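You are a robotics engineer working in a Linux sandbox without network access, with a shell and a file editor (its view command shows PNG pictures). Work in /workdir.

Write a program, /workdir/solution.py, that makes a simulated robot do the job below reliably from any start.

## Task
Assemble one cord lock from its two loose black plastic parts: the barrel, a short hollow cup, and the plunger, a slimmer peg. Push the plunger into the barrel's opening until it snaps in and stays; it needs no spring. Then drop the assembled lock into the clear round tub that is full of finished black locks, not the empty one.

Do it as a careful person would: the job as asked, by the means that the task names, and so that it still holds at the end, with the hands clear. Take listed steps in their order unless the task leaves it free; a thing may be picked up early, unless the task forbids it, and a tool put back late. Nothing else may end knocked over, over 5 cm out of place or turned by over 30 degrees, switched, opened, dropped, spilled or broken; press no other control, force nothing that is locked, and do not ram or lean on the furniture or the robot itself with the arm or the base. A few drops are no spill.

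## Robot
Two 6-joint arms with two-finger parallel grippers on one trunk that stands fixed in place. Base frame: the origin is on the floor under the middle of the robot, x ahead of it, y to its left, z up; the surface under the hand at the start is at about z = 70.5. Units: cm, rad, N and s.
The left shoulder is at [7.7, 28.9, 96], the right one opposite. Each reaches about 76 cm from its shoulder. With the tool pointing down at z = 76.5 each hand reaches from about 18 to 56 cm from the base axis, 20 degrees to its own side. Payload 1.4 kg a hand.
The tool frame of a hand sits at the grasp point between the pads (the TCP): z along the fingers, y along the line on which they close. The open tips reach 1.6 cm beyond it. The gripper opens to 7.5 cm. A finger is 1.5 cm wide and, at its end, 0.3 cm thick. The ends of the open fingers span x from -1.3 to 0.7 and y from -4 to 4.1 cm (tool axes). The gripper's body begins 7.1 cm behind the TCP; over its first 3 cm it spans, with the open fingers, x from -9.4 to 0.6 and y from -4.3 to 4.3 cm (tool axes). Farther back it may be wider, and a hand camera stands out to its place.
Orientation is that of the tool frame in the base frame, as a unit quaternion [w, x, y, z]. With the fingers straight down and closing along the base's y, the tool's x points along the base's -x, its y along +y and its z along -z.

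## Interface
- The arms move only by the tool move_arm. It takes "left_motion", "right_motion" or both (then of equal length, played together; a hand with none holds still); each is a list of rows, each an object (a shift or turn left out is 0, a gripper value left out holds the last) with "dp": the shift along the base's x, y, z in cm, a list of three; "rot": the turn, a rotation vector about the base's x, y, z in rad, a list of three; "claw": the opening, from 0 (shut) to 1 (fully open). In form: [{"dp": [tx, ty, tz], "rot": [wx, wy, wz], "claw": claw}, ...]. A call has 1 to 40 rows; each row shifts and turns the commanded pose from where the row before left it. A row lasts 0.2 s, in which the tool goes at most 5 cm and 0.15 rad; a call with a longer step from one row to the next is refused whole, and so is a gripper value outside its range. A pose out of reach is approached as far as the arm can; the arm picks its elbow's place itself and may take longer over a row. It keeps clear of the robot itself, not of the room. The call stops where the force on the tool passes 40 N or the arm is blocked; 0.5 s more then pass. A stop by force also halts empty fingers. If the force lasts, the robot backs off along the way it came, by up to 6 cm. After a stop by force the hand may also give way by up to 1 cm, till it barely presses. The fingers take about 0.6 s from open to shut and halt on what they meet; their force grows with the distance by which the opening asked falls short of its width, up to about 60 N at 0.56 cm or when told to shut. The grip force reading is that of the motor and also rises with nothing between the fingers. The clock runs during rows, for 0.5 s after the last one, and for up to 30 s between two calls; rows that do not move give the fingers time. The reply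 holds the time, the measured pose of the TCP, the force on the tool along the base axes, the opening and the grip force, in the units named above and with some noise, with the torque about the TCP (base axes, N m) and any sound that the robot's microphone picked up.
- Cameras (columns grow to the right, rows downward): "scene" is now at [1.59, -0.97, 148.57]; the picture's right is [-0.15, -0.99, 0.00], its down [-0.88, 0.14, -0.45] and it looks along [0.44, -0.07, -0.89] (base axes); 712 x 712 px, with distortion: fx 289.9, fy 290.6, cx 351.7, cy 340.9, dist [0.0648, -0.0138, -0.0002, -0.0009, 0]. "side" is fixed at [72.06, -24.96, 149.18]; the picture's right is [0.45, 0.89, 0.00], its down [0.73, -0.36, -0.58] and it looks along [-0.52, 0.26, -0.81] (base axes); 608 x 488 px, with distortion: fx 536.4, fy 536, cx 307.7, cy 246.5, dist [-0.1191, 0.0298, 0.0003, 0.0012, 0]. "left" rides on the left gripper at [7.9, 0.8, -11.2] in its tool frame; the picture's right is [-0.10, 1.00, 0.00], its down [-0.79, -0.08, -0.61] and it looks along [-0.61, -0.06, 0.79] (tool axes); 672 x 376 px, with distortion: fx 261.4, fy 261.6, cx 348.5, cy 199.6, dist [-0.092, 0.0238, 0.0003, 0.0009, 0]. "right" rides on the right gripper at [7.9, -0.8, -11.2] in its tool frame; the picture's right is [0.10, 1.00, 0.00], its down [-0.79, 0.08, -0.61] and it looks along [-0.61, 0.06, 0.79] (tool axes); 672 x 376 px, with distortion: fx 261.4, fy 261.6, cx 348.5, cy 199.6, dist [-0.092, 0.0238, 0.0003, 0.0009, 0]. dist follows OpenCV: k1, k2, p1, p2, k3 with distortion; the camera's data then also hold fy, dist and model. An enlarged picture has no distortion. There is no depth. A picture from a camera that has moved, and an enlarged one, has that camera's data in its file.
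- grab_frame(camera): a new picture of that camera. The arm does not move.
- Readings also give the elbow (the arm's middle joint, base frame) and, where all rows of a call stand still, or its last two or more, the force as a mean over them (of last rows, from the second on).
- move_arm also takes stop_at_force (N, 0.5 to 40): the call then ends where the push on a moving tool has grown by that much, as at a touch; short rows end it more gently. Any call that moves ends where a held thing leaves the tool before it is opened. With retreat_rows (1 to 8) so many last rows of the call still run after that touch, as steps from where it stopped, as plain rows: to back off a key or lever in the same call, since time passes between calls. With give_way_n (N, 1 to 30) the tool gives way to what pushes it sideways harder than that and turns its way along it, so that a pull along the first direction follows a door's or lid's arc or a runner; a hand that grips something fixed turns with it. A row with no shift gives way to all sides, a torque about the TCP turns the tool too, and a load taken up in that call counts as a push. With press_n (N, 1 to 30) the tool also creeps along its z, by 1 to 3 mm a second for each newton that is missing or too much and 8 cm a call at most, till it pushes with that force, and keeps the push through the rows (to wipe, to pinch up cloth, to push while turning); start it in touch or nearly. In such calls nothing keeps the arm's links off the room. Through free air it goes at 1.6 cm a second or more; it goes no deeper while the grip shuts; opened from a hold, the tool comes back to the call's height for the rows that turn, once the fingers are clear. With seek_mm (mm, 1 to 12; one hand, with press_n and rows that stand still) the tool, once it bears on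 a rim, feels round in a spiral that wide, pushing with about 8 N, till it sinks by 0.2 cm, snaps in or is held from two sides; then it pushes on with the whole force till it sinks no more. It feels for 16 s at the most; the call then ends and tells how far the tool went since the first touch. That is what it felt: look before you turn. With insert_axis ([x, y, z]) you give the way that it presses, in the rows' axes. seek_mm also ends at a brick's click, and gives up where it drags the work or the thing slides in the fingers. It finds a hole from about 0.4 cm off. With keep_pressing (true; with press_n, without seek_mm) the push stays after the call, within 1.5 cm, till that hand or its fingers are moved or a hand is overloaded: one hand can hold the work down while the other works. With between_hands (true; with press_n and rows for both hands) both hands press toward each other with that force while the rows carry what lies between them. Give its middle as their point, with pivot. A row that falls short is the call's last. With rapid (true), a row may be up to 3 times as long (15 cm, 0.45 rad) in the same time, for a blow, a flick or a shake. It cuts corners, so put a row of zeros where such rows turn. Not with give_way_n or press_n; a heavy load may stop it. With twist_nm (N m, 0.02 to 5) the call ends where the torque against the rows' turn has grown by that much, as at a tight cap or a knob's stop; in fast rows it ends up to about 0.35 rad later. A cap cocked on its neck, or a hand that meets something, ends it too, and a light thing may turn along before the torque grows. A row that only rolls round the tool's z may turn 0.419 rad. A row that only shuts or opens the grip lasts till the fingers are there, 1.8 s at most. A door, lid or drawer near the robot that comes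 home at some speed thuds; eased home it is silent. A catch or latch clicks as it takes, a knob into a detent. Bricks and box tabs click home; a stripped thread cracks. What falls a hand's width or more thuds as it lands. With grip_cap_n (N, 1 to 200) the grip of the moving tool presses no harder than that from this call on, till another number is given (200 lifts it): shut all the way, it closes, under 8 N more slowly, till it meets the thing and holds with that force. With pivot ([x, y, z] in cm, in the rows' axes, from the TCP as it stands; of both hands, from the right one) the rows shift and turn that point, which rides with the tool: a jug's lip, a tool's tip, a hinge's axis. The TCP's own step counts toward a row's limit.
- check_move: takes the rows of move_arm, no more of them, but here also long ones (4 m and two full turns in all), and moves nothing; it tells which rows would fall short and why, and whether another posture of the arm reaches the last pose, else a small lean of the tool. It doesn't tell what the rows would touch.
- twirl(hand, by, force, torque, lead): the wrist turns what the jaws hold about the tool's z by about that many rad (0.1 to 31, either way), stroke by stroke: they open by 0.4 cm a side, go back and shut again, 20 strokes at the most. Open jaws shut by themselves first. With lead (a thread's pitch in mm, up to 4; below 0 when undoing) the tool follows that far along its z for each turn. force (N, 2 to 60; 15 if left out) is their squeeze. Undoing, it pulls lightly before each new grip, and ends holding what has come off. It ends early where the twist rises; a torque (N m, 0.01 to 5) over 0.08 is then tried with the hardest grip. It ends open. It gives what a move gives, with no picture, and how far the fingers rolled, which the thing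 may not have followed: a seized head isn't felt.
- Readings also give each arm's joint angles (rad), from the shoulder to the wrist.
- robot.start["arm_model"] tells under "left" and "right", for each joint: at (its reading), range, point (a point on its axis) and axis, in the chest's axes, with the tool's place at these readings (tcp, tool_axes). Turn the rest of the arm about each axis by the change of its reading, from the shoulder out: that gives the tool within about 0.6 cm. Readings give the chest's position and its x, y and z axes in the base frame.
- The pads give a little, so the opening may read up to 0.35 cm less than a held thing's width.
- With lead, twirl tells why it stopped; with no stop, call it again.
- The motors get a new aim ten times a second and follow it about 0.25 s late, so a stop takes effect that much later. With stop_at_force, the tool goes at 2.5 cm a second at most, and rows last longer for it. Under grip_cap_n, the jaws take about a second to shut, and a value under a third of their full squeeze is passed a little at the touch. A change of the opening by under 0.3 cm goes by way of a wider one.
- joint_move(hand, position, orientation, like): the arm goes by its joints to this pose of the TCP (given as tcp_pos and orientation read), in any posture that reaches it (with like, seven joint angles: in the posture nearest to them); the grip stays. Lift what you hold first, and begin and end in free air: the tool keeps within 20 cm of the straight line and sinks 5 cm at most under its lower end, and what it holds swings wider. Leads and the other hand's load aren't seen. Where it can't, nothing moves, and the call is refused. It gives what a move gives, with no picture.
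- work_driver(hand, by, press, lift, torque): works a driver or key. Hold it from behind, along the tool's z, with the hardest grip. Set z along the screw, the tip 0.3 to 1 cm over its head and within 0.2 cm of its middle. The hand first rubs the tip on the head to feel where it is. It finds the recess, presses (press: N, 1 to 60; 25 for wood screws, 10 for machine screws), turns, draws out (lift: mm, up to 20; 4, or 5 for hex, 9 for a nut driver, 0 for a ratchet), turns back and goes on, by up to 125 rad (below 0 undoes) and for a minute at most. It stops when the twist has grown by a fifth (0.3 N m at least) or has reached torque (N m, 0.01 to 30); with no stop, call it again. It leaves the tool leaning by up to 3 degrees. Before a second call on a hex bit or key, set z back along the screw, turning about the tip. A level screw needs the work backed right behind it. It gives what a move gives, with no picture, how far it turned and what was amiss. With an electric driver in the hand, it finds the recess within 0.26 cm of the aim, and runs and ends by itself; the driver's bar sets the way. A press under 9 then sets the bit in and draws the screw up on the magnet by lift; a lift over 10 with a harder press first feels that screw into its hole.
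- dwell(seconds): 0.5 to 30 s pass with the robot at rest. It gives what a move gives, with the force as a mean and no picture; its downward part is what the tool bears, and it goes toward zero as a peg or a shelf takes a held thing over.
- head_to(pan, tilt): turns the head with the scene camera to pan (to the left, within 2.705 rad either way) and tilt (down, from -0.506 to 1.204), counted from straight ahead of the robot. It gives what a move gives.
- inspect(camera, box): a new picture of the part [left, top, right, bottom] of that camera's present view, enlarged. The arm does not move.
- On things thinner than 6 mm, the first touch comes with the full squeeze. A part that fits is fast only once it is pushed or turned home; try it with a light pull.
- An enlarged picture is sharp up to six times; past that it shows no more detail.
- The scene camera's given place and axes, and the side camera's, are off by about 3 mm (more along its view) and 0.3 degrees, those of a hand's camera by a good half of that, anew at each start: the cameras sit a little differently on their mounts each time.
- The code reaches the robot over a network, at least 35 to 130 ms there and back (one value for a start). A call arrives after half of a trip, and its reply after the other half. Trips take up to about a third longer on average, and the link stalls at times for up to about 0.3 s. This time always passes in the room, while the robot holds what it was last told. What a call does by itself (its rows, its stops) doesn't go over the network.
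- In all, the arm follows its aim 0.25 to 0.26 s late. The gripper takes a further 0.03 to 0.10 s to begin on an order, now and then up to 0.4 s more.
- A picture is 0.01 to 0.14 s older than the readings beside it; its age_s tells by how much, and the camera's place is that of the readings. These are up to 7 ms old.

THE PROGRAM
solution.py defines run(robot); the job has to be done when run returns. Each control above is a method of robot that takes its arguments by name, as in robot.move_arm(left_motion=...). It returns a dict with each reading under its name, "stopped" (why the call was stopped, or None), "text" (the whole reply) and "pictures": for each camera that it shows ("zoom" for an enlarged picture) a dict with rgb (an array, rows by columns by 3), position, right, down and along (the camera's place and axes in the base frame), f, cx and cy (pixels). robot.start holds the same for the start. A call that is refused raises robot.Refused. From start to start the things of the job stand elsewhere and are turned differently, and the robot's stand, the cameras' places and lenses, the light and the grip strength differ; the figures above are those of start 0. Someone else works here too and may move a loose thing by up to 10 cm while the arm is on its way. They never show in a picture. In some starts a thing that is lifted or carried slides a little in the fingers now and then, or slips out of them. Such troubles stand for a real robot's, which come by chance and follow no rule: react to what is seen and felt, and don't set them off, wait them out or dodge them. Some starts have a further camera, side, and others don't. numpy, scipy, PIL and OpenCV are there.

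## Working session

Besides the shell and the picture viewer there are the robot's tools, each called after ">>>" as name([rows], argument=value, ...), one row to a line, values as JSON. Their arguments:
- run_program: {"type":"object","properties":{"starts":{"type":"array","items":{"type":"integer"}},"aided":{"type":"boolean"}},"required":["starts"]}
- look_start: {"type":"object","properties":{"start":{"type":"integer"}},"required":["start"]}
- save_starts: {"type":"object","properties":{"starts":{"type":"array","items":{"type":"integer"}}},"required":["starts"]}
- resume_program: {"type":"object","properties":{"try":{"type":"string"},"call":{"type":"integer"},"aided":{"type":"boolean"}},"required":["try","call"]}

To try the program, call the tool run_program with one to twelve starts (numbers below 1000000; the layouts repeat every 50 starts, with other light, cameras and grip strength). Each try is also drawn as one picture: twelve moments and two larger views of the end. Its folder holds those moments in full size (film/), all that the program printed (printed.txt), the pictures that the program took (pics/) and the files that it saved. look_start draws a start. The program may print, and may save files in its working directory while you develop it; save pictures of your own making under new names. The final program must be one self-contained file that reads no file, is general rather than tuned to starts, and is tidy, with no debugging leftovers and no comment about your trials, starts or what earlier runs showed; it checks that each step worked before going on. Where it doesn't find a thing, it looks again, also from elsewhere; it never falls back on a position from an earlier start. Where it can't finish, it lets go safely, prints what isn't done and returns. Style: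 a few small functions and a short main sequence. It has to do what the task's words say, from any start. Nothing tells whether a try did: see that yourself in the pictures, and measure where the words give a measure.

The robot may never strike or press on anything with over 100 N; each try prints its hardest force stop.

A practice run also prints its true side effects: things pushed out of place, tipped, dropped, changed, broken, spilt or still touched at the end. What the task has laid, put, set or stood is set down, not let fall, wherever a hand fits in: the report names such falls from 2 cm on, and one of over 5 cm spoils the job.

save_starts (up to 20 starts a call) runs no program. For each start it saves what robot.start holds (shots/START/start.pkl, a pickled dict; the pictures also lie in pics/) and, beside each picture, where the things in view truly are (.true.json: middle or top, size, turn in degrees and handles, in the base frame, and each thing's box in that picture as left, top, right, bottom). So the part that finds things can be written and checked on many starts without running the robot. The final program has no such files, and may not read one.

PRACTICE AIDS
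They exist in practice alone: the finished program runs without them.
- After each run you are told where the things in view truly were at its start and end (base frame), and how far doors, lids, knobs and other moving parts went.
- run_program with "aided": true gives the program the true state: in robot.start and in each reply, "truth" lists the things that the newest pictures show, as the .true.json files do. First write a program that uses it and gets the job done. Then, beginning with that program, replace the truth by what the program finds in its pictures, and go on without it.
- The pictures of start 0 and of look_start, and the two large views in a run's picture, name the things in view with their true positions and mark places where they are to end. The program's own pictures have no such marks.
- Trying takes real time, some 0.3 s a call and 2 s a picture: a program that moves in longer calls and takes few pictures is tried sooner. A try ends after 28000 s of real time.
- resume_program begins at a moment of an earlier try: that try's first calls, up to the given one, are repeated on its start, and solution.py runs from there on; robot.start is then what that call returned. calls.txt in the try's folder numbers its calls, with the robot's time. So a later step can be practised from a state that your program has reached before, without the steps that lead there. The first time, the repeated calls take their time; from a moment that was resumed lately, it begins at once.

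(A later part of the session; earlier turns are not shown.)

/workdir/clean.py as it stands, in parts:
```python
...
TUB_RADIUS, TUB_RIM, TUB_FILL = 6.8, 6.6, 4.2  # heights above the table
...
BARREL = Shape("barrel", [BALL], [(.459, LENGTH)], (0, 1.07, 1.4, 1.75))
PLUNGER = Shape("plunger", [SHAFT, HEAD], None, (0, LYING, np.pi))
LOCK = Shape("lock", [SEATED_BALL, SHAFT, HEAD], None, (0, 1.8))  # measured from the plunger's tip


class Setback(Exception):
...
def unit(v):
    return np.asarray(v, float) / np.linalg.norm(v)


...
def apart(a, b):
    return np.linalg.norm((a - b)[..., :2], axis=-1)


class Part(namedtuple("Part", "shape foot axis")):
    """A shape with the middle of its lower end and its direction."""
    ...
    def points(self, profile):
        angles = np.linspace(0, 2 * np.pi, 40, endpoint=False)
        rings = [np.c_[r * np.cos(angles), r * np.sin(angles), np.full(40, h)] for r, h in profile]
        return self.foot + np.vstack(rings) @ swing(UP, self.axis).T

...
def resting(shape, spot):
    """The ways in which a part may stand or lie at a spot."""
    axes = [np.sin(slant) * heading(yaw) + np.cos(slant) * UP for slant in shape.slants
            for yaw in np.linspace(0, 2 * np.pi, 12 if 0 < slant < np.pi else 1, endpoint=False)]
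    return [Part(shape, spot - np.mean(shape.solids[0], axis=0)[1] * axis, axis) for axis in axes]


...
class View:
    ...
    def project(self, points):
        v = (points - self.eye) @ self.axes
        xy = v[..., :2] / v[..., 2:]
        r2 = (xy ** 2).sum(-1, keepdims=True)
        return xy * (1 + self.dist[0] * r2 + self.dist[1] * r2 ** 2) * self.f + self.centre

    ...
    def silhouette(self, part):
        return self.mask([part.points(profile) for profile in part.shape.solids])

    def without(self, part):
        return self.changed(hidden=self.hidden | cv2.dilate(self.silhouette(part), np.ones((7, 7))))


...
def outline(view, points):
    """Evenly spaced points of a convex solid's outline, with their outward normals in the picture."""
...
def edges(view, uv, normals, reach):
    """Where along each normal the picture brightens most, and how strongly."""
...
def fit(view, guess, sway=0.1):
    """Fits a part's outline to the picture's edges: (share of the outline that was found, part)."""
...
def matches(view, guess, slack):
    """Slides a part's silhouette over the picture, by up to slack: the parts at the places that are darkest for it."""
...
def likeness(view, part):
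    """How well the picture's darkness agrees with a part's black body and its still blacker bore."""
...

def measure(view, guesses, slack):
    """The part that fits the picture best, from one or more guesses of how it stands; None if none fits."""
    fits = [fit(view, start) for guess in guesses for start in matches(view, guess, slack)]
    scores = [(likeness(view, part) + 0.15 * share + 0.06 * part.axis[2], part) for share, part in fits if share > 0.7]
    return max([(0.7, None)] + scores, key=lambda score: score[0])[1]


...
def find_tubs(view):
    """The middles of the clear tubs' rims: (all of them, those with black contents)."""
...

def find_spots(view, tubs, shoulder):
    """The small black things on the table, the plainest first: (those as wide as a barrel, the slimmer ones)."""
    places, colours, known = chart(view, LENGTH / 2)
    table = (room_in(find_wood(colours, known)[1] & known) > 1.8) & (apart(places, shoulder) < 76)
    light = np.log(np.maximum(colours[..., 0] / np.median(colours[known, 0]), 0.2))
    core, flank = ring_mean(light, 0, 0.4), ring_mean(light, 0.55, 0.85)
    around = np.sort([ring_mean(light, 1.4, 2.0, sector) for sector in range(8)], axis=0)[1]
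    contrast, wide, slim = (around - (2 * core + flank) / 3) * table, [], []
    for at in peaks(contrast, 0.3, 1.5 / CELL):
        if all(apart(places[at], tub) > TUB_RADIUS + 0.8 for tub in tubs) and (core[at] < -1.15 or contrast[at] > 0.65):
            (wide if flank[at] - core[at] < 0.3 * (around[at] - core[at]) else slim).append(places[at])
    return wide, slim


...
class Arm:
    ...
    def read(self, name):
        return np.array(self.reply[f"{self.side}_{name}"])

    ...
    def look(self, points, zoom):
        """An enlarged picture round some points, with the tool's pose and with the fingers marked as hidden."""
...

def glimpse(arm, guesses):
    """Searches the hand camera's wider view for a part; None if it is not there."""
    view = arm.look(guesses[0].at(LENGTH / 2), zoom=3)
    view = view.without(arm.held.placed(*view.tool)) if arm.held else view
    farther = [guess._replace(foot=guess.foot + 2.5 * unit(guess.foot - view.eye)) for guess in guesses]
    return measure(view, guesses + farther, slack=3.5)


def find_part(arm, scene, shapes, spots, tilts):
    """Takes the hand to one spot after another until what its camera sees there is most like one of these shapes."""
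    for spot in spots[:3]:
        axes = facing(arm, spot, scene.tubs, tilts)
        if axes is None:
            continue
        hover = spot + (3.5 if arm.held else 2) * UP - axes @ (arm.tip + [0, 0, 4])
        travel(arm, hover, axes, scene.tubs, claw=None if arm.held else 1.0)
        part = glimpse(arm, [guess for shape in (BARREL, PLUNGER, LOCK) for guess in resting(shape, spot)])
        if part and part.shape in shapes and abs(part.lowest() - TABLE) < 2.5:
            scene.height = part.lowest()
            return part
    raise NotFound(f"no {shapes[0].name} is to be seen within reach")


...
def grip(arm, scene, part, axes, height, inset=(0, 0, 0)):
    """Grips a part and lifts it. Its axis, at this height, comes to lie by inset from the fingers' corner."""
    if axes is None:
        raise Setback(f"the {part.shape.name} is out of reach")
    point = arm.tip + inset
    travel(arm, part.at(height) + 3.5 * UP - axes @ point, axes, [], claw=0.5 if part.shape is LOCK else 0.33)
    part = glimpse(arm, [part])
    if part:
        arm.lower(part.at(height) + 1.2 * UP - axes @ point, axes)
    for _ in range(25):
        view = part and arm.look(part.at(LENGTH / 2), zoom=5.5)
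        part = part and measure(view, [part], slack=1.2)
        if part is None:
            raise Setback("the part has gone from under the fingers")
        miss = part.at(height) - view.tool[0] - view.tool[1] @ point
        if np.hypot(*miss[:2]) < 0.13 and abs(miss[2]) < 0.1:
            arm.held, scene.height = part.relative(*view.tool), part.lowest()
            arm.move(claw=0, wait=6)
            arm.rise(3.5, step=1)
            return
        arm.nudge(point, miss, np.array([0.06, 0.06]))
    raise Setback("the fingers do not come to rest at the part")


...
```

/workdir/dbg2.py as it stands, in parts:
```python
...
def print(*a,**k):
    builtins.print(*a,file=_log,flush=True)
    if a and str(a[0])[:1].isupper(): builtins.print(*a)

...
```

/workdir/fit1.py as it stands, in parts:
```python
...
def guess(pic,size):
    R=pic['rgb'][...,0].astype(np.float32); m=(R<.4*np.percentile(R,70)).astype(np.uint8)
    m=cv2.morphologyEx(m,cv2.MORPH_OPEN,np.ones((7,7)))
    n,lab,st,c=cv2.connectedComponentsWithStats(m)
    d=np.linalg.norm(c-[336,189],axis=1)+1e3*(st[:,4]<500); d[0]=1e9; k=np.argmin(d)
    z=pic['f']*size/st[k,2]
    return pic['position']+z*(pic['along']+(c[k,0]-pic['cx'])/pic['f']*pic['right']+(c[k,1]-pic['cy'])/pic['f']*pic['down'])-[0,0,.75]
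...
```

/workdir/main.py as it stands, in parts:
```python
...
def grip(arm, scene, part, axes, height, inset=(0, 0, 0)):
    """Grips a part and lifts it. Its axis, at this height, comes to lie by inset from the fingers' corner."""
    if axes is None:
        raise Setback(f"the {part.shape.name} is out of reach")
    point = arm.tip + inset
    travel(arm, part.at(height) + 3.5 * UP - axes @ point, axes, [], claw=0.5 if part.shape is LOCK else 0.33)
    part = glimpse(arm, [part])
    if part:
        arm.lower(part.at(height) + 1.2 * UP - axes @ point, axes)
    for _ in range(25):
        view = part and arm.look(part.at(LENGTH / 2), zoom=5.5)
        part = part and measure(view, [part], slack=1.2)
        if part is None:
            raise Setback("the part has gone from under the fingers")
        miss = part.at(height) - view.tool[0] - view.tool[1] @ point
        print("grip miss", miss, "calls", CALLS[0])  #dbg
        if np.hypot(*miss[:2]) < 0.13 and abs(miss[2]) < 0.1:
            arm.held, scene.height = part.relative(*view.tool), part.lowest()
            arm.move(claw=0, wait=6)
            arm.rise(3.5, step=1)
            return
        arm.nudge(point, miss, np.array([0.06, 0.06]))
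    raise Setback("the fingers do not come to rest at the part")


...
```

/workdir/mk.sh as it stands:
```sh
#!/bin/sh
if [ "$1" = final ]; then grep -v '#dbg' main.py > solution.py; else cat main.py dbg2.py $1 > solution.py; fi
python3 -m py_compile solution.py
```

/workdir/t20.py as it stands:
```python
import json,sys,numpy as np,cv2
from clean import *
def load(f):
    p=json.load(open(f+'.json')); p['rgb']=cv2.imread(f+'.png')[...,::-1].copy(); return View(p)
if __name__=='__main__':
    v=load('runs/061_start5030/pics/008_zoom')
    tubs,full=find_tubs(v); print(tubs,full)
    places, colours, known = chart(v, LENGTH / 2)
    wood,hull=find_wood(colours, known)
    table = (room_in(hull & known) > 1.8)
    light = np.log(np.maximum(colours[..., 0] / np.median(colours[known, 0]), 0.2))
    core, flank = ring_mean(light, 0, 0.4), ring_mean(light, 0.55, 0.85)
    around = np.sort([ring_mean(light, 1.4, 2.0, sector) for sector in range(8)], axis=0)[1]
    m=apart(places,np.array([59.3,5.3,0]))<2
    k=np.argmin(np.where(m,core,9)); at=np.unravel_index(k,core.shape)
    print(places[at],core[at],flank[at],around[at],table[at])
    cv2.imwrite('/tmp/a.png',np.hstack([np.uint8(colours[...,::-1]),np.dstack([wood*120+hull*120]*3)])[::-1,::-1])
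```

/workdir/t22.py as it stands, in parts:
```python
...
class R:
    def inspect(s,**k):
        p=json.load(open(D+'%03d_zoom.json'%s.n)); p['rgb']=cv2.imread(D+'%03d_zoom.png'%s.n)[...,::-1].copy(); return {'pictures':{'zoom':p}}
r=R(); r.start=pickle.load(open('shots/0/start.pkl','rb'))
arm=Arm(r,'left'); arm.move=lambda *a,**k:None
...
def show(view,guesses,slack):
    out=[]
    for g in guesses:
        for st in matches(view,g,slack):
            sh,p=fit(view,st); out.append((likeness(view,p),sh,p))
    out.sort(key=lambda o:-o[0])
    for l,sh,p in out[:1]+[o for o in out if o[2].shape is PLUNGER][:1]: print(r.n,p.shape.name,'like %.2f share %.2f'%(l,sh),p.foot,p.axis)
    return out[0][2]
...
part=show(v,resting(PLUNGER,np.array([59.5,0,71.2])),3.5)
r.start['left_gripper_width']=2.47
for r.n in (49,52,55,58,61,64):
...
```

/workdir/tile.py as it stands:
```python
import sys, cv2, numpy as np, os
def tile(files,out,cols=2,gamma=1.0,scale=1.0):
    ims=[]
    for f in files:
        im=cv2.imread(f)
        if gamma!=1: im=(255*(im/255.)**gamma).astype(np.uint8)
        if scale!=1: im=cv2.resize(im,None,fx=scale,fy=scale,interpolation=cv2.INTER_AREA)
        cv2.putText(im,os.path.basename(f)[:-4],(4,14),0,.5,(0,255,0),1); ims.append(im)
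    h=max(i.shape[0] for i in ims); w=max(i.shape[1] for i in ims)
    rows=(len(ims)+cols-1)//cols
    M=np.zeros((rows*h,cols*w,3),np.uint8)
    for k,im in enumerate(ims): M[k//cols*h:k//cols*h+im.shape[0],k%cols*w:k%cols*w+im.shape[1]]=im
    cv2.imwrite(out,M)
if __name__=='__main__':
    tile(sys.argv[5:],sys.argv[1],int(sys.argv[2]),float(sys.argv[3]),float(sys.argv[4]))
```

```bash
cd /workdir && cat > t23.py <<'E'
exec(open('t22.py').read().split("r.n=46")[0])
r.start['left_gripper_width']=2.47
part=Part(PLUNGER,np.array([59.71,-1.31,71.13]),unit([-.07,.04,1]))
ims=[]
for r.n in (55,64):
    v=arm.look(part.foot,5.5); p=show(v,[part],1.2)
    im=(255*(v.rgb[...,::-1]/255.)**.6).astype(np.uint8).copy(); im=cv2.resize(im,None,fx=3,fy=3)
    inside = cv2.erode(v.silhouette(p), np.ones((5, 5)))|v.hidden
    for pr in p.shape.solids:
        pts,n=outline(v,p.points(pr)); uv=v.project(pts); seen=map_coordinates(inside, uv.T[::-1], order=0, cval=1) == 0
        miss,st=edges(v,uv,n,2.7)
        for (x,y),m,s in zip(uv[seen],miss[seen],st[seen]): cv2.circle(im,(int(x*3+1),int(y*3+1)),2,(0,0,255) if s<.3 else (255,0,0) if abs(m)>1.6 else (0,255,0),-1)
        print(np.percentile(st[seen],[5,25,50,75]))
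    ims.append(im[200:950,700:1350])
cv2.imwrite('/tmp/a.png',np.hstack(ims))
import re
S=[]
for f in glob.glob('runs/0[56]*/log.txt'):
    L=open(f).read().split('\n'); v=[float(L[i-1].split()[1]) for i,l in enumerate(L) if l.startswith('grip miss') and 'plunger' in L[i-1]]
    if v: S.append(min(v))
print(len(S),np.sort(S)[:20])
E
python3 t23.py
```

```text
[ 0.24 -0.03  0.03]
55 plunger like 0.86 share 0.72 [59.81 -1.42 71.28] [-0.07  0.04  1.  ]
55 plunger like 0.86 share 0.72 [59.81 -1.42 71.28] [-0.07  0.04  1.  ]
[0.12 0.31 0.54 0.98]
[1.33 1.66 1.85 2.16]
64 plunger like 0.87 share 0.69 [59.71 -1.31 71.13] [-0.07  0.04  1.  ]
64 plunger like 0.87 share 0.69 [59.71 -1.31 71.13] [-0.07  0.04  1.  ]
[0.13 0.42 0.56 0.99]
[1.29 1.51 1.85 2.15]
74 [0.71 0.73 0.73 0.74 0.75 0.75 0.75 0.78 0.78 0.78 0.78 0.79 0.79 0.79
 0.79 0.8  0.8  0.8  0.81 0.81]
```

View /tmp/a.png

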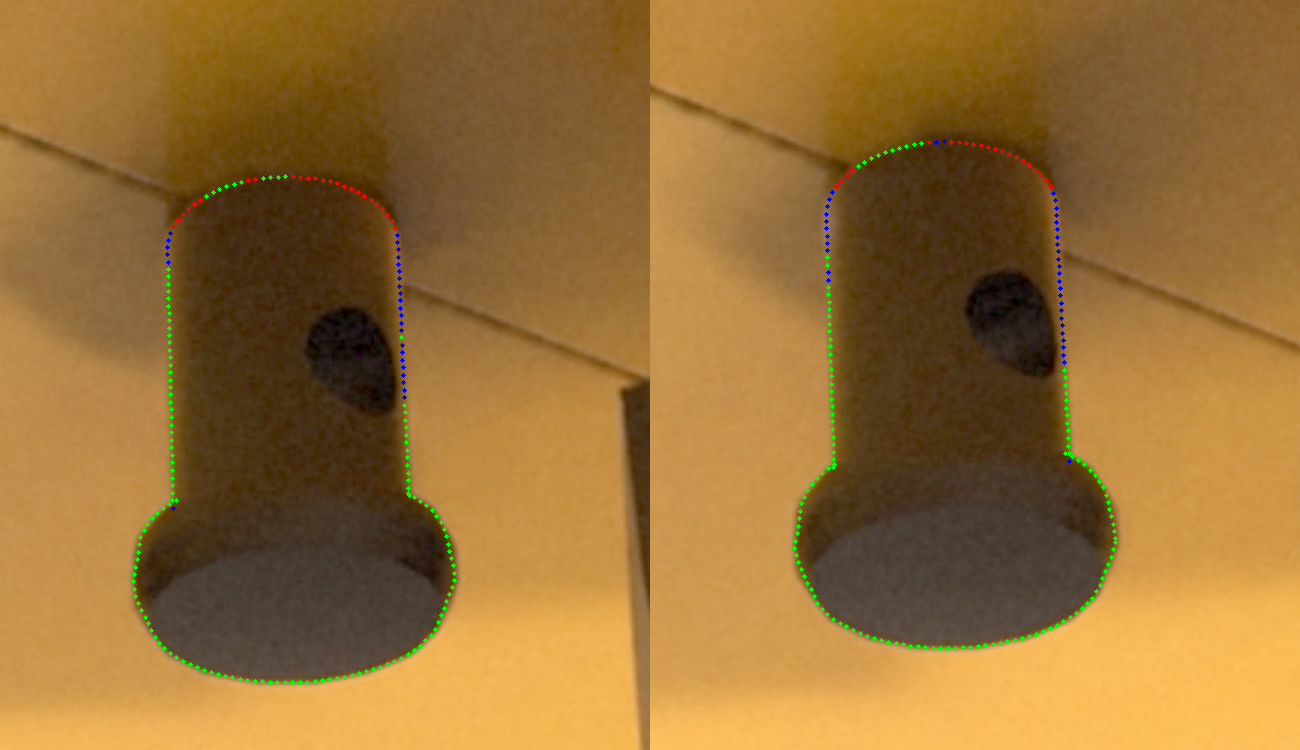

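```bash
cd /workdir && python3 - <<'E'
s=open('main.py').read()
def rep(a,b):
    global s
    assert s.count(a)==1,(a,s.count(a))
    s=s.replace(a,b)
rep('''def measure(view, guesses, slack):
    """The part that fits the picture best, from one or more guesses of how it stands; None if none fits."""
    fits = [fit(view, start) for guess in guesses for start in matches(view, guess, slack)]
    scores = [(likeness(view, part) + 0.15 * share + 0.06 * part.axis[2], part) for share, part in fits if share > 0.7]
''','''def measure(view, guesses, slack, least=0.7):
    """The part that fits best, from guesses of how it stands; None if none shows this least share of its outline."""
    fits = [fit(view, start) for guess in guesses for start in matches(view, guess, slack)]
    scores = [(likeness(view, part) + 0.15 * share + 0.06 * part.axis[2], part)
              for share, part in fits if share > least]
''')
rep("part = part and measure(view, [part], slack=1.2)\n","part = part and measure(view, [part], slack=1.2, least=0.58)\n")
rep('''def glimpse(arm, guesses):
    """Searches the hand camera's wider view for a part; None if it is not there."""
''','''def glimpse(arm, guesses, wanted=SHAPES):
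    """Searches the hand camera's wider view for a part, and once more without it if it is not of a wanted shape."""
''')
rep('''    farther = [guess._replace(foot=guess.foot + 2.5 * unit(guess.foot - view.eye)) for guess in guesses]
    return measure(view, guesses + farther, slack=3.5)
''','''    guesses = guesses + [guess._replace(foot=guess.foot + 2.5 * unit(guess.foot - view.eye)) for guess in guesses]
    part = measure(view, guesses, slack=3.5)
    return measure(view.without(part), guesses, slack=3.5) if part and part.shape not in wanted else part
''')
rep("glimpse(arm, [guess for shape in (BARREL, PLUNGER, LOCK) for guess in resting(shape, spot)])","glimpse(arm, [guess for shape in SHAPES for guess in resting(shape, spot)], shapes)")
rep("# measured from the plunger's tip\n","# measured from the plunger's tip\nSHAPES = (BARREL, PLUNGER, LOCK)\n")
rep('''def find_spots(view, tubs, shoulder):''','''def in_the_open(view, place, tubs):
    """Whether a place is seen past the tubs and not through one."""
    sight = place + np.outer(np.linspace(0, TUB_FILL + 1, 4), (view.eye - place) / (view.eye - place)[2])
    return all(apart(sight, tub).min() > TUB_RADIUS for tub in tubs)


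def find_spots(view, tubs, shoulder):''')
rep("if all(apart(places[at], tub) > TUB_RADIUS + 0.8 for tub in tubs) and (core","if in_the_open(view, places[at], tubs) and (core")
open('main.py','w').write(s)
E
./mk.sh final; awk 'length>120{print FILENAME": "FNR": "length}' solution.py; cp solution.py clean.py; ./mk.sh
cat > t24.py <<'E'
import glob,json,numpy as np,os,collections
from t20 import *
sh=np.array([7.7,28.9,96]); seen=set(); C=collections.Counter()
for d in sorted(glob.glob('runs/0[56]*_start*'))[::-1]:
    s=d.split('start')[1]
    z=[f[:-5] for f in sorted(glob.glob(d+'/pics/*zoom.json')) if json.load(open(f))['position'][2]>140]
    if s in seen or len(z)<2 or 'Done' not in open(d+'/printed.txt').read() or '057'<=d[5:8]<='059': continue
    seen.add(s); n=[]
    for f in (z[0],z[-1]):
        v=load(f); tubs,full=find_tubs(v); w,sl=find_spots(v,tubs,sh); n+=[len(w),len(sl),len(full)]
    C[tuple(n)]+=1
    if n!=[1,1,1,0,0,1]: print(d,n)
print(C)
E
python3 t24.py
```

```text
runs/064_start47 [0, 2, 1, 0, 0, 1]
runs/062_start6064 [0, 2, 1, 0, 0, 1]
runs/062_start6014 [0, 2, 1, 0, 0, 1]
runs/061_start5024 [1, 2, 1, 0, 0, 1]
Counter({(1, 1, 1, 0, 0, 1): 77, (0, 2, 1, 0, 0, 1): 3, (1, 2, 1, 0, 0, 1): 1})
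```

>>> run_program(starts=[43,93,143,193,243,96,146,91])

```text
start 43: the program ran to its end; ended at 123 s after 92 calls; force stops 0; side effects: none; picture: runs/065_start43/film.png
truly, at the start (base frame, cm): lock barrel middle [55.9, 1.9, 71.2], turned 12.0 degrees; tub of cord locks middle [38.0, -14.3, 73.8], turned -4.0 degrees; bag of springs middle [40.4, -40.2, 71.7]; empty clear tub middle [61.2, -15.5, 73.8], turned -90.0 degrees; kitchen scale tare button middle [61.9, -39.0, 72.4], slid to -0.0 (shut 0.0, open 0.2); lock plunger middle [59.5, 0.0, 71.2], turned -90.0 degrees
truly, at the end (base frame, cm): lock barrel middle [34.3, -11.0, 75.2], turned -115.0 degrees; tub of cord locks middle [38.0, -14.3, 73.8], turned -4.0 degrees; bag of springs middle [40.4, -40.2, 71.7]; tally count key middle [45.6, -62.7, 72.6], slid to -0.0 (shut 0.0, open 0.2); tally counter middle [47.0, -63.5, 71.5], turned -90.0 degrees
truly, parts that move: kitchen scale tare button slides from 0 (shut) to 2 (open) mm: -0 at the start, -0 to -0 on the way, -0 at the end; tally count key slides from 0 (shut) to 2 (open) mm: -0 at the start, -0 to -0 on the way, -0 at the end; tally reset key slides from 0 (shut) to 2 (open) mm: -0 at the start, -0 to -0 on the way, -0 at the end; lock spring coils slides from 0 (shut) to 7 (open) mm: 0 at the start, 0 to 0 on the way, 0 at the end
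Settle 0.35
Done: the lock is in the tub of finished locks.

start 93: the program ran to its end; ended at 158 s after 124 calls; force stops 0; side effects: none; picture: runs/065_start93/film.png
truly, at the start (base frame, cm): lock barrel middle [55.9, 1.9, 71.2], turned 12.0 degrees; tub of cord locks middle [38.0, -14.3, 73.8], turned -4.0 degrees; bag of springs middle [40.4, -40.2, 71.7]; empty clear tub middle [61.2, -15.5, 73.8], turned -90.0 degrees; lock plunger middle [59.5, 0.0, 71.2], turned -90.0 degrees; kitchen scale tare button middle [61.9, -39.0, 72.4], slid to -0.0 (shut 0.0, open 0.2)
truly, at the end (base frame, cm): lock barrel middle [35.6, -10.1, 74.9], turned -75.0 degrees; tub of cord locks middle [38.0, -14.3, 73.8], turned -4.0 degrees; bag of springs middle [40.4, -40.2, 71.7]; tally count key middle [45.6, -62.7, 72.6], slid to -0.0 (shut 0.0, open 0.2); tally counter middle [47.0, -63.5, 71.5], turned -90.0 degrees
truly, parts that move: kitchen scale tare button slides from 0 (shut) to 2 (open) mm: -0 at the start, -0 to -0 on the way, -0 at the end; tally count key slides from 0 (shut) to 2 (open) mm: -0 at the start, -0 to -0 on the way, -0 at the end; tally reset key slides from 0 (shut) to 2 (open) mm: -0 at the start, -0 to -0 on the way, -0 at the end; lock spring coils slides from 0 (shut) to 7 (open) mm: 0 at the start, 0 to 0 on the way, 0 at the end
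Trying again: no barrel is to be seen within reach.
Settle 1.03
Settle 0.12
Done: the lock is in the tub of finished locks.

start 143: the program ran to its end; ended at 192 s after 143 calls; force stops 0; side effects: none; picture: runs/065_start143/film.png
truly, at the start (base frame, cm): lock barrel middle [55.9, 1.9, 71.2], turned 12.0 degrees; tub of cord locks middle [38.0, -14.3, 73.8], turned -4.0 degrees; bag of springs middle [40.4, -40.2, 71.7]; lock plunger middle [59.5, 0.0, 71.2], turned -90.0 degrees; empty clear tub middle [61.2, -15.5, 73.8], turned -90.0 degrees
truly, at the end (base frame, cm): lock barrel middle [34.9, -11.8, 75.2], turned 5.0 degrees; tub of cord locks middle [38.0, -14.3, 73.8], turned -4.0 degrees; bag of springs middle [40.4, -40.2, 71.7]; tally count key middle [45.6, -62.7, 72.6], slid to -0.0 (shut 0.0, open 0.2); tally counter middle [47.0, -63.5, 71.5], turned -90.0 degrees
truly, parts that move: tally count key slides from 0 (shut) to 2 (open) mm: -0 at the start, -0 to -0 on the way, -0 at the end; tally reset key slides from 0 (shut) to 2 (open) mm: -0 at the start, -0 to -0 on the way, -0 at the end; kitchen scale tare button slides from 0 (shut) to 2 (open) mm: -0 at the start, -0 to -0 on the way, -0 at the end; lock spring coils slides from 0 (shut) to 7 (open) mm: 0 at the start, 0 to 0 on the way, 0 at the end
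Trying again: no barrel is to be seen within reach.
Set down 0.5276163306747899 [40.95 28.65 71.5 ] [ 0.52  0.   -0.85]
Trying again: the barrel is out of reach with this grip.
Settle 0.28
Done: the lock is in the tub of finished locks.

start 193: the program ran to its end; ended at 118 s after 85 calls; force stops 0; side effects: none; picture: runs/065_start193/film.png
truly, at the start (base frame, cm): lock barrel middle [55.9, 1.9, 71.2], turned 12.0 degrees; tub of cord locks middle [38.0, -14.3, 73.8], turned -4.0 degrees; bag of springs middle [40.4, -40.2, 71.7]; empty clear tub middle [61.2, -15.5, 73.8], turned -90.0 degrees; lock plunger middle [59.5, 0.0, 71.2], turned -90.0 degrees; kitchen scale tare button middle [61.9, -39.0, 72.4], slid to -0.0 (shut 0.0, open 0.2)
truly, at the end (base frame, cm): lock barrel middle [36.3, -10.6, 74.9], turned -59.0 degrees; tub of cord locks middle [38.0, -14.3, 73.8], turned -4.0 degrees; bag of springs middle [40.4, -40.2, 71.7]; tally count key middle [45.6, -62.7, 72.6], slid to -0.0 (shut 0.0, open 0.2); tally counter middle [47.0, -63.5, 71.5], turned -90.0 degrees
truly, parts that move: kitchen scale tare button slides from 0 (shut) to 2 (open) mm: -0 at the start, -0 to -0 on the way, -0 at the end; tally count key slides from 0 (shut) to 2 (open) mm: -0 at the start, -0 to -0 on the way, -0 at the end; tally reset key slides from 0 (shut) to 2 (open) mm: -0 at the start, -0 to -0 on the way, -0 at the end; lock spring coils slides from 0 (shut) to 7 (open) mm: 0 at the start, 0 to 0 on the way, 0 at the end
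Settle 0.33
Done: the lock is in the tub of finished locks.

start 243: the program ran to its end; ended at 114 s after 74 calls; force stops 0; side effects: none; picture: runs/065_start243/film.png
truly, at the start (base frame, cm): lock barrel middle [55.9, 1.9, 71.2], turned 12.0 degrees; tub of cord locks middle [38.0, -14.3, 73.8], turned -4.0 degrees; bag of springs middle [40.4, -40.2, 71.7]; empty clear tub middle [61.2, -15.5, 73.8], turned -90.0 degrees; kitchen scale tare button middle [61.9, -39.0, 72.4], slid to -0.0 (shut 0.0, open 0.2)
truly, at the end (base frame, cm): lock barrel middle [36.4, -10.7, 75.0], turned -73.0 degrees; tub of cord locks middle [38.0, -14.3, 73.8], turned -4.0 degrees; bag of springs middle [40.4, -40.2, 71.7]; tally count key middle [45.6, -62.7, 72.6], slid to -0.0 (shut 0.0, open 0.2); tally counter middle [47.0, -63.5, 71.5], turned -90.0 degrees
truly, parts that move: kitchen scale tare button slides from 0 (shut) to 2 (open) mm: -0 at the start, -0 to -0 on the way, -0 at the end; tally count key slides from 0 (shut) to 2 (open) mm: -0 at the start, -0 to -0 on the way, -0 at the end; tally reset key slides from 0 (shut) to 2 (open) mm: -0 at the start, -0 to -0 on the way, -0 at the end; lock spring coils slides from 0 (shut) to 7 (open) mm: 0 at the start, 0 to 0 on the way, 0 at the end
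Settle 0.19
Done: the lock is in the tub of finished locks.

start 96: the program ran to its end; ended at 1423 s after 1214 calls; force stops 0; side effects: none; picture: runs/065_start96/film.png
truly, at the start (base frame, cm): lock barrel middle [61.5, 14.8, 71.2], turned -138.0 degrees; tub of cord locks middle [34.2, -15.7, 73.8], turned 91.0 degrees; bag of springs middle [40.4, -40.2, 71.7]; lock plunger middle [59.5, 0.0, 71.2], turned -90.0 degrees; empty clear tub middle [61.2, -15.5, 73.8], turned -90.0 degrees
truly, at the end (base frame, cm): lock barrel middle [53.6, 18.9, 71.3], turned -119.0 degrees; tub of cord locks middle [34.2, -15.7, 73.8], turned 91.0 degrees; lock spring coils middle [50.0, 21.8, 70.7], slid to 0.0 (shut 0.0, open 0.7); lock plunger middle [44.8, 33.3, 71.2], turned -74.0 degrees; lock spring middle [50.4, 21.5, 70.7], turned -123.0 degrees; lock spring middle [49.8, 21.0, 70.7], turned 44.0 degrees; lock spring coils middle [50.1, 20.6, 70.7], slid to 0.0 (shut 0.0, open 0.7); lock spring coils middle [55.4, 20.5, 70.7], slid to 0.0 (shut 0.0, open 0.7); lock spring middle [55.1, 20.1, 70.7], turned 73.0 degrees; lock spring middle [55.8, 20.4, 70.7], turned -109.0 degrees; lock spring coils middle [55.6, 19.9, 70.7], slid to 0.0 (shut 0.0, open 0.7); lock spring coils middle [55.9, 19.4, 70.7], slid to 0.0 (shut 0.0, open 0.7); lock spring middle [56.3, 19.6, 70.7], turned -57.0 degrees; lock spring coils middle [55.1, 18.5, 70.7], slid to 0.0 (shut 0.0, open 0.7); lock spring coils middle [55.6, 18.7, 70.7], slid to 0.0 (shut 0.0, open 0.7); lock spring middle [54.9, 18.0, 70.7], turned 159.0 degrees
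truly, parts that move: tally count key slides from 0 (shut) to 2 (open) mm: -0 at the start, -0 to -0 on the way, -0 at the end; tally reset key slides from 0 (shut) to 2 (open) mm: -0 at the start, -0 to -0 on the way, -0 at the end; kitchen scale tare button slides from 0 (shut) to 2 (open) mm: -0 at the start, -0 to -0 on the way, -0 at the end; lock spring coils slides from 0 (shut) to 7 (open) mm: 0 at the start, 0 to 0 on the way, 0 at the end
MISS 0.06
Trying again: the barrel has gone from under the plunger.
Set down 0.5612394224008304 [40.65 28.5  71.5 ] [ 0.54  0.   -0.84]
Set down 0.40912171278120946 [48.75 33.75 71.5 ] [-0.1   0.4  -0.91]
Trying again: the barrel has fallen over.
Set down 0.5676507719497907 [42.9  34.65 71.5 ] [ 0.55  0.01 -0.84]
Set down -0.66 [39.75 24.3  71.5 ] [-0.33 -0.5  -0.8 ]
Trying again: the barrel has fallen over.
Set down 0.5909025270887951 [48.9  28.35 71.5 ] [ 0.55  0.13 -0.82]
Trying again: the part has gone from under the fingers.
Set down 0.5881164717382594 [44.55 33.6  71.5 ] [ 0.57 -0.   -0.82]
Trying again: the part has gone from under the fingers.
Set down 0.5640873711323686 [39.  33.  71.5] [ 0.54  0.01 -0.84]
Trying again: the part has gone from under the fingers.
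Set down 0.5615491539176758 [48.9 31.8 71.5] [ 0.54  0.01 -0.84]
Trying again: the part has gone from under the fingers.
Set down 0.5574890172667555 [43.05 33.6  71.5 ] [ 0.54  0.01 -0.84]
Trying again: the part has gone from under the fingers.
Set down 0.5695796943166722 [48.9  28.05 71.5 ] [ 0.55  0.02 -0.84]
Trying again: the part has gone from under the fingers.
Set down 0.5683161820123028 [44.7  33.75 71.5 ] [ 0.55  0.   -0.84]
Trying again: the part has gone from under the fingers.
Set down 0.563184202472339 [39.   33.15 71.5 ] [ 0.53  0.12 -0.84]
Trying again: the part has gone from under the fingers.
Set down 0.5631317047044617 [48.9  31.65 71.5 ] [ 0.54  0.01 -0.84]
Trying again: the part has gone from under the fingers.
Set down 0.5636094824457918 [43.05 33.75 71.5 ] [ 0.55  0.01 -0.84]
Trying again: the part has gone from under the fingers.
Set down 0.5683597408175491 [48.9  28.35 71.5 ] [ 0.55  0.02 -0.84]
Trying again: the part has gone from under the fingers.
Set down 0.5728915818353837 [44.4 33.6 71.5] [ 0.55  0.   -0.83]
Set down 0.38184942863032934 [48.75 27.6  71.5 ] [-0.09  0.37 -0.92]
Trying again: there is no table under the hand.
Set down 0.38184942863032934 [48.75 27.6  71.5 ] [-0.09  0.37 -0.92]
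Not done: no lock is assembled.

start 146: the program ran to its end; ended at 249 s after 102 calls; force stops 0; side effects: none; picture: runs/065_start146/film.png
truly, at the start (base frame, cm): lock barrel middle [61.5, 14.8, 71.2], turned -138.0 degrees; tub of cord locks middle [34.2, -15.7, 73.8], turned 91.0 degrees; bag of springs middle [40.4, -40.2, 71.7]; empty clear tub middle [61.2, -15.5, 73.8], turned -90.0 degrees; lock plunger middle [59.5, 0.0, 71.2], turned -90.0 degrees
truly, at the end (base frame, cm): lock barrel middle [33.9, -11.6, 74.2], turned -159.0 degrees; tub of cord locks middle [34.2, -15.7, 73.8], turned 91.0 degrees; bag of springs middle [40.4, -40.2, 71.7]; tally count key middle [45.6, -62.7, 72.6], slid to -0.0 (shut 0.0, open 0.2); tally counter middle [47.0, -63.5, 71.5], turned -90.0 degrees
truly, parts that move: tally count key slides from 0 (shut) to 2 (open) mm: -0 at the start, -0 to -0 on the way, -0 at the end; tally reset key slides from 0 (shut) to 2 (open) mm: -0 at the start, -0 to -0 on the way, -0 at the end; kitchen scale tare button slides from 0 (shut) to 2 (open) mm: -0 at the start, -0 to -0 on the way, -0 at the end; lock spring coils slides from 0 (shut) to 7 (open) mm: 0 at the start, 0 to 0 on the way, 0 at the end
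Settle 3.65
Settle 2.15
Settle 5.57
Settle 8.29
Settle 1.82
Settle 2.58
Settle 2.63
Settle 1.06
Settle 1.16
Settle 0.70
Done: the lock is in the tub of finished locks.

start 91: the program ran to its end; ended at 103 s after 67 calls; force stops 0; side effects: none; picture: runs/065_start91/film.png
truly, at the start (base frame, cm): lock barrel middle [49.1, 2.9, 71.2], turned -133.0 degrees; tub of cord locks middle [39.6, -7.4, 73.8], turned -82.0 degrees; lock plunger middle [54.5, 0.0, 71.2], turned -90.0 degrees; empty clear tub middle [56.2, -15.5, 73.8], turned -90.0 degrees; bag of springs middle [35.4, -40.2, 71.7]
truly, at the end (base frame, cm): lock barrel middle [39.1, -5.4, 75.6], turned 153.0 degrees; tub of cord locks middle [39.6, -7.4, 73.8], turned -82.0 degrees; bag of springs middle [35.4, -40.2, 71.7]; tally count key middle [40.6, -62.7, 72.6], slid to -0.0 (shut 0.0, open 0.2); tally counter middle [42.0, -63.5, 71.5], turned -90.0 degrees
truly, parts that move: tally count key slides from 0 (shut) to 2 (open) mm: -0 at the start, -0 to -0 on the way, -0 at the end; tally reset key slides from 0 (shut) to 2 (open) mm: -0 at the start, -0 to -0 on the way, -0 at the end; lock spring coils slides from 0 (shut) to 7 (open) mm: 0 at the start, 0 to 0 on the way, 0 at the end; kitchen scale tare button slides from 0 (shut) to 2 (open) mm: -0 at the start, -0 to -0 on the way, -0 at the end
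Settle 0.60
Done: the lock is in the tub of finished locks.
```

```bash
cd /workdir && grep -v "^ held\|^touch" runs/065_start96/log.txt | cut -c1-125 | sed -n '2,3p;10,42p'; for s in 93 143; do grep "^spot\|^Try" runs/065_start$s/log.txt | cut -c1-70 | head -5; done
```

```text
spot [58.95 -0.45 71.25] core -1.41 flank -0.40 around 0.00
spot [61.05 13.95 71.25] core -1.61 flank -1.31 around -0.75
 m5 0.99 plunger [58.89 -0.66 73.25] [-1.2 -0.1 57.3] score 1.129 
 m6 1.00 plunger [58.9  -0.66 73.25] [-1.3 -0.1 57.3] score 1.129 
 m7 0.26 barrel [58.5  -0.84 70.04] [-45.3 -21.5  27.7] score 0.263 
 m8 1.00 barrel [62.52 14.31 70.42] [-1.8  0.3 57.3] score 1.089 margin 0.109
lean 0.3
 m9 0.94 barrel [61.81 14.47 70.92] [-2.4  0.2 57.2] score 1.003 
 m10 1.00 plunger [63.08 13.95 73.21] [-18.1   5.3  54.1] score 1.155 
entry ahead 1.240 radial -0.394 side 0.154 calls 16 [1.47 0.14 2.34]
 m11 0.86 barrel [61.54 14.49 71.08] [-2.6  0.5 57.2] score 1.048 
 m12 1.00 plunger [61.99 14.33 72.63] [-15.5   4.2  55. ] score 1.154 
entry ahead 0.051 radial -0.445 side 0.031 calls 29 [1.49 0.15 2.31]
 m13 0.90 barrel [61.63 14.51 71.23] [-2.9  0.3 57.2] score 1.037 
 m14 1.00 plunger [61.96 14.37 73.04] [-15.1   4.5  55.1] score 1.153 
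entry ahead 0.554 radial 0.082 side 0.032 calls 32 [1.48 0.15 2.31]
 m15 0.94 barrel [61.04 14.72 71.07] [-3.2  0.2 57.2] score 1.066 
depth 0.477 far -0.341 aside 0.040 share 0.95 angle 9.7 [ 0.03  0.   -0.04]
pressed 11 [ 0.5 -0.1  7.3] False
 m17 0.45 barrel [61.59 15.73 71.46] [-2.9  0.8 57.2] score 0.449 
 m18 0.00 score 0.000 
MISS 0.06
 m19 0.95 plunger [60.8  14.86 74.56] [-3.1  0.1 57.2] score 1.112 
 m20 0.75 barrel [61.6  14.57 71.05] [-3.1  0.5 57.2] score 0.896 
lean 0.3
 m21 0.73 barrel [61.48 14.7  71.15] [-3.8  0.1 57.2] score 0.973 
 m22 1.00 plunger [62.14 14.38 73.88] [-19.2   4.6  53.8] score 1.157 
entry ahead 1.995 radial 0.771 side 0.108 calls 48 [1.46 0.14 2.35]
 m23 0.65 barrel [61.34 14.7  71.03] [-4.2 -0.1 57.1] score 0.649 
Trying again: the barrel has gone from under the plunger.
spot [60.75 14.7  71.25] core -1.61 flank -1.29 around -0.68
spot [62.25 15.   71.25] core -1.20 flank -0.92 around -0.72
spot [42.45 29.85 71.25] core -1.56 flank -1.39 around -1.19
 m24 0.00 score 0.000 
 m25 1.00 plunger [40.64 28.16 74.52] [-2.1 -0.2 57.3] score 1.169 
spot [55.65  1.95 71.25] core -1.57 flank -1.35 around -0.06
spot [59.25 -0.   71.25] core -1.36 flank -0.49 around 0.00
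Trying again: no barrel is to be seen within reach.
spot [50.85  0.3  71.25] core -1.59 flank -1.40 around -0.05
spot [42.15 29.7  71.25] core -1.57 flank -1.39 around -1.18
spot [55.8   1.95 71.25] core -1.58 flank -1.41 around -0.07
spot [59.25 -0.   71.25] core -1.40 flank -0.44 around -0.00
Trying again: no barrel is to be seen within reach.
spot [62.25  5.4  71.25] core -1.57 flank -1.52 around -0.54
spot [42.9  30.3  71.25] core -1.56 flank -1.43 around -1.17
```

```bash
cd /workdir && d=runs/065_start96; ls $d | grep -c jpg; python3 tile.py /tmp/a.png 3 1.0 0.68 $d/d009_m.jpg $d/d011_m.jpg $d/d013_m.jpg $d/d015_m.jpg $d/d016_d.jpg $d/d017_m.jpg $d/d018_m.jpg $d/d020_m.jpg $d/d023_m.jpg; grep -v "^ held\|^touch\|^spot" $d/log.txt | cut -c1-110 | awk '/gone from under the fingers/{c++} c==1' | tail -8
```

```text
194
Set down 0.5881164717382594 [44.55 33.6  71.5 ] [ 0.57 -0.   -0.82]
 m70 1.00 barrel [40.52 26.04 71.32] [50.2 -0.2 27.6] score 1.041 margin 0.010
 m71 1.00 barrel [40.89 26.33 71.14] [49.9 -3.6 27.9] score 1.039 
 m72 0.63 barrel [41.06 26.29 71.14] [49.2 -2.5 29.3] score 0.973 
grip miss [ 0.73 -0.08 -0.71] calls 339
 m73 0.60 barrel [41.4  26.24 71.12] [48.5 -0.4 30.4] score 0.990 
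grip miss [ 0.48 -0.02 -0.02] calls 343
 m74 0.53 barrel [41.53 26.25 71.12] [48.   0.7 31.2] score 0.530 
```

View /tmp/a.png

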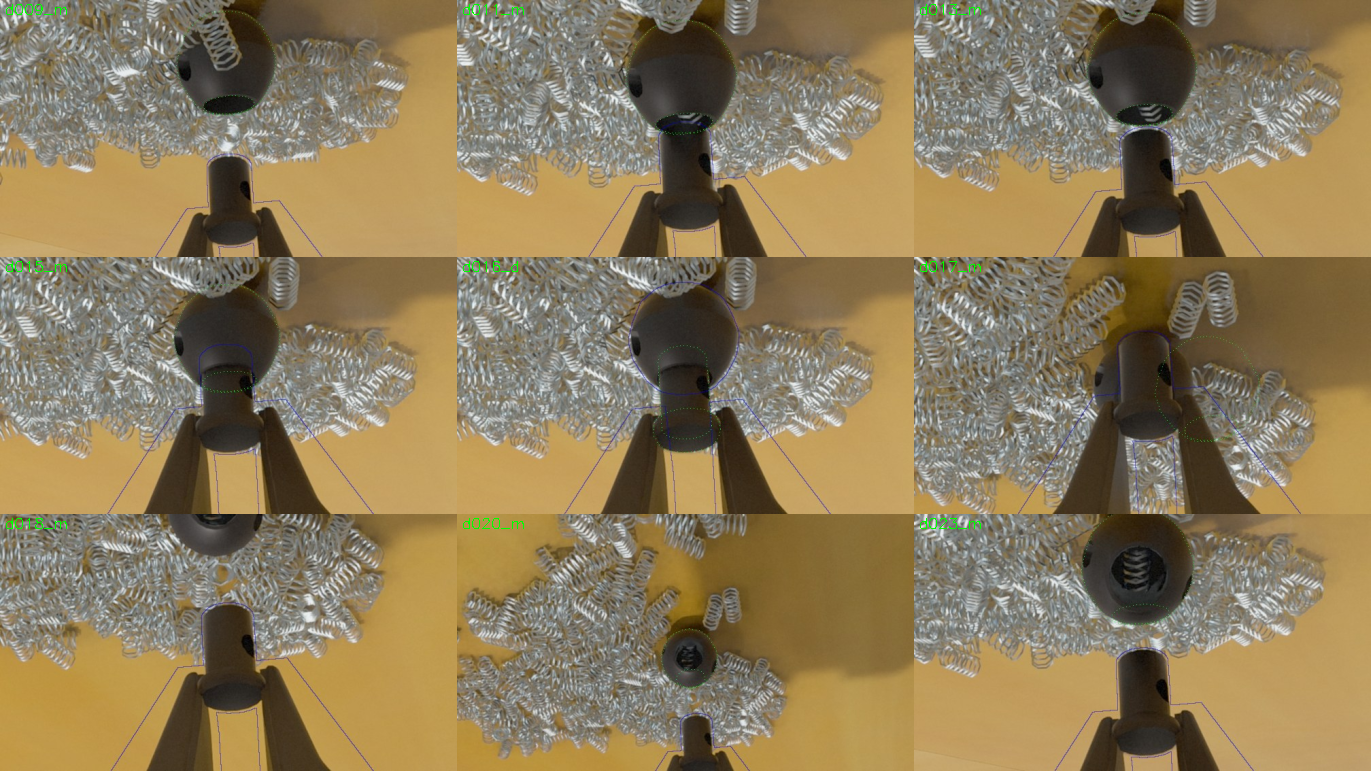

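```bash
cd /workdir && d=runs/065_start96; python3 - <<'E'
import cv2,numpy as np,glob,re
d='runs/065_start96/'
a=[cv2.resize(cv2.imread(d+f)[20:300,220:460],None,fx=1.4,fy=1.4) for f in ('d013_m.jpg','d015_m.jpg')]+[cv2.resize(cv2.imread(d+f)[60:340,220:460],None,fx=1.4,fy=1.4) for f in ('d072_m.jpg','d074_m.jpg')]
cv2.imwrite('/tmp/a.png',np.hstack(a))
rows=[]
for f in sorted(glob.glob('runs/0[4-6]*/log.txt')):
    T=open(f).read()
    if 'FAULT' in T: continue
    L=[l for l in T.split('\n') if l.startswith(('entry','depth','pressed','MISS','heard','lean'))]
    for i,l in enumerate(L):
        if l.startswith('entry') and i+1<len(L) and L[i+1].startswith('depth'):
            e=[float(x) for x in l.split()[2:7:2]]; j=i+1; ds=[]
            while j<len(L) and not L[j].startswith(('entry','lean','MISS')):
                if L[j].startswith('depth'): ds.append((float(L[j].split()[1]),float(L[j].split()[3])))
                j+=1
            ok=not (j<len(L) and L[j].startswith('MISS'))
            rows.append((ds[0][0],ds[0][1],e,ok,f.split('/')[1],ds[1:3]))
print(len(rows),sum(r[3] for r in rows))
for r in sorted(rows)[:16]+[r for r in rows if not r[3] and r[0]>.52]: print(r)
R=np.array([[r[0],r[1],*r[2]] for r in rows if r[3]]); print(np.percentile(R,[2,10,50,90,98],axis=0).round(2))
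E
```

```text
120 110
(0.054, 0.201, [0.586, -0.029, 0.021], True, '062_start6025', [(0.122, 0.048), (0.643, -0.242)])
(0.06, -0.298, [0.654, 0.006, 0.039], True, '062_start6051', [(0.429, -0.21), (0.731, -0.339)])
(0.12, -0.412, [0.397, -0.035, 0.02], False, '056_start5001', [(0.168, -0.661), (0.228, -0.526)])
(0.173, -0.619, [0.652, 0.092, 0.015], True, '054_start3009', [(0.336, -0.592), (0.582, -0.522)])
(0.235, -0.534, [0.542, -0.007, -0.0], True, '047_start136', [])
(0.254, -0.143, [0.576, 0.032, 0.001], True, '056_start5006', [(0.439, -0.086), (0.6, -0.105)])
(0.261, -0.286, [0.592, 0.02, -0.025], True, '047_start31', [(0.566, -0.44)])
(0.273, -0.175, [0.443, 0.033, -0.019], True, '049_start1035', [(0.548, -0.211), (0.619, -0.19)])
(0.306, -0.148, [0.349, 0.098, -0.008], False, '049_start1010', [(0.674, -0.213), (0.564, -0.198)])
(0.308, -0.155, [0.375, -0.057, 0.004], True, '061_start5023', [(0.54, -0.208), (0.632, -0.288)])
(0.311, -0.331, [0.31, -0.045, 0.03], True, '061_start5025', [(0.561, -0.318), (0.613, -0.219)])
(0.318, -0.027, [0.485, 0.024, -0.031], True, '049_start1022', [(0.457, -0.044), (0.564, -0.041)])
(0.35, -0.049, [0.482, 0.006, -0.039], True, '056_start5000', [(0.527, -0.13), (0.696, 0.004)])
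(0.364, -0.073, [0.366, -0.092, 0.009], True, '061_start5032', [(0.51, -0.068), (0.539, -0.12)])
(0.376, -0.363, [0.541, -0.086, 0.025], True, '047_start31', [(0.629, -0.229)])
(0.384, -0.031, [0.615, 0.085, -0.016], True, '054_start3008', [(0.48, -0.098), (0.588, -0.093)])
(0.523, -0.169, [0.452, 0.054, 0.008], False, '049_start1010', [(0.574, -0.17), (0.495, -0.092)])
(0.593, -0.123, [0.499, -0.075, 0.021], False, '049_start1010', [(0.576, -0.063), (0.459, 0.02)])
(0.644, -0.191, [0.493, -0.012, 0.038], False, '049_start1010', [(0.607, -0.35), (0.579, -0.282)])
(0.68, -0.299, [0.506, 0.046, -0.022], False, '049_start1010', [(0.593, -0.341), (0.405, -0.208)])
(0.793, -0.976, [0.682, 0.072, -0.035], False, '053_start2021', [])
(0.651, -0.392, [0.285, 0.08, 0.021], False, '061_start5025', [])
[[ 0.18 -0.54  0.15 -0.08 -0.04]
 [ 0.36 -0.47  0.27 -0.06 -0.03]
 [ 0.63 -0.27  0.48 -0.    0.  ]
 [ 0.69 -0.09  0.63  0.06  0.03]
 [ 0.71  0.    0.67  0.08  0.04]]
```

View /tmp/a.png

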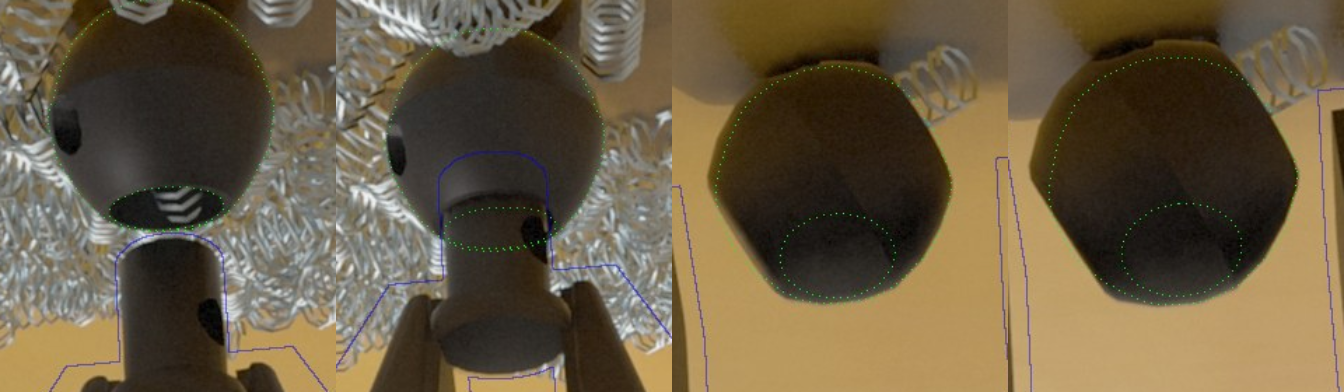

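```bash
cd /workdir && sed -n '44,72p' runs/065_start96/calls.txt | tr '\n' ';'; cat > solution.py <<'E'
import numpy as np,cv2
def run(robot):
    s=robot.start
    print(s.get("left_tcp_pos"),s.get("left_orientation"),s.get("left_wrist_force"),s.get("left_joint angles"))
    r=robot.inspect(camera="left",box=[250,130,430,231])
    for x in r.get("truth",[]):
        if x['name'] in('lock barrel','lock plunger'): print(x)
E
```

```text
44 57.5 s move_arm;45 58.2 s move_arm;46 59.0 s move_arm;47 59.1 s inspect;48 60.1 s move_arm;49 60.9 s move_arm;50 61.7 s move_arm;51 61.7 s inspect;52 65.1 s move_arm;53 66.0 s move_arm;54 67.0 s move_arm;55 68.0 s move_arm;56 69.0 s move_arm;57 69.9 s move_arm;58 71.0 s move_arm;59 72.0 s move_arm;60 73.0 s move_arm;61 74.7 s move_arm;62 74.8 s inspect;63 76.4 s move_arm;64 76.5 s inspect;65 76.6 s inspect;66 76.7 s inspect;67 78.1 s move_arm;68 79.7 s move_arm;69 79.8 s inspect;70 80.7 s move_arm;71 81.5 s move_arm;72 82.3 s move_arm;
```

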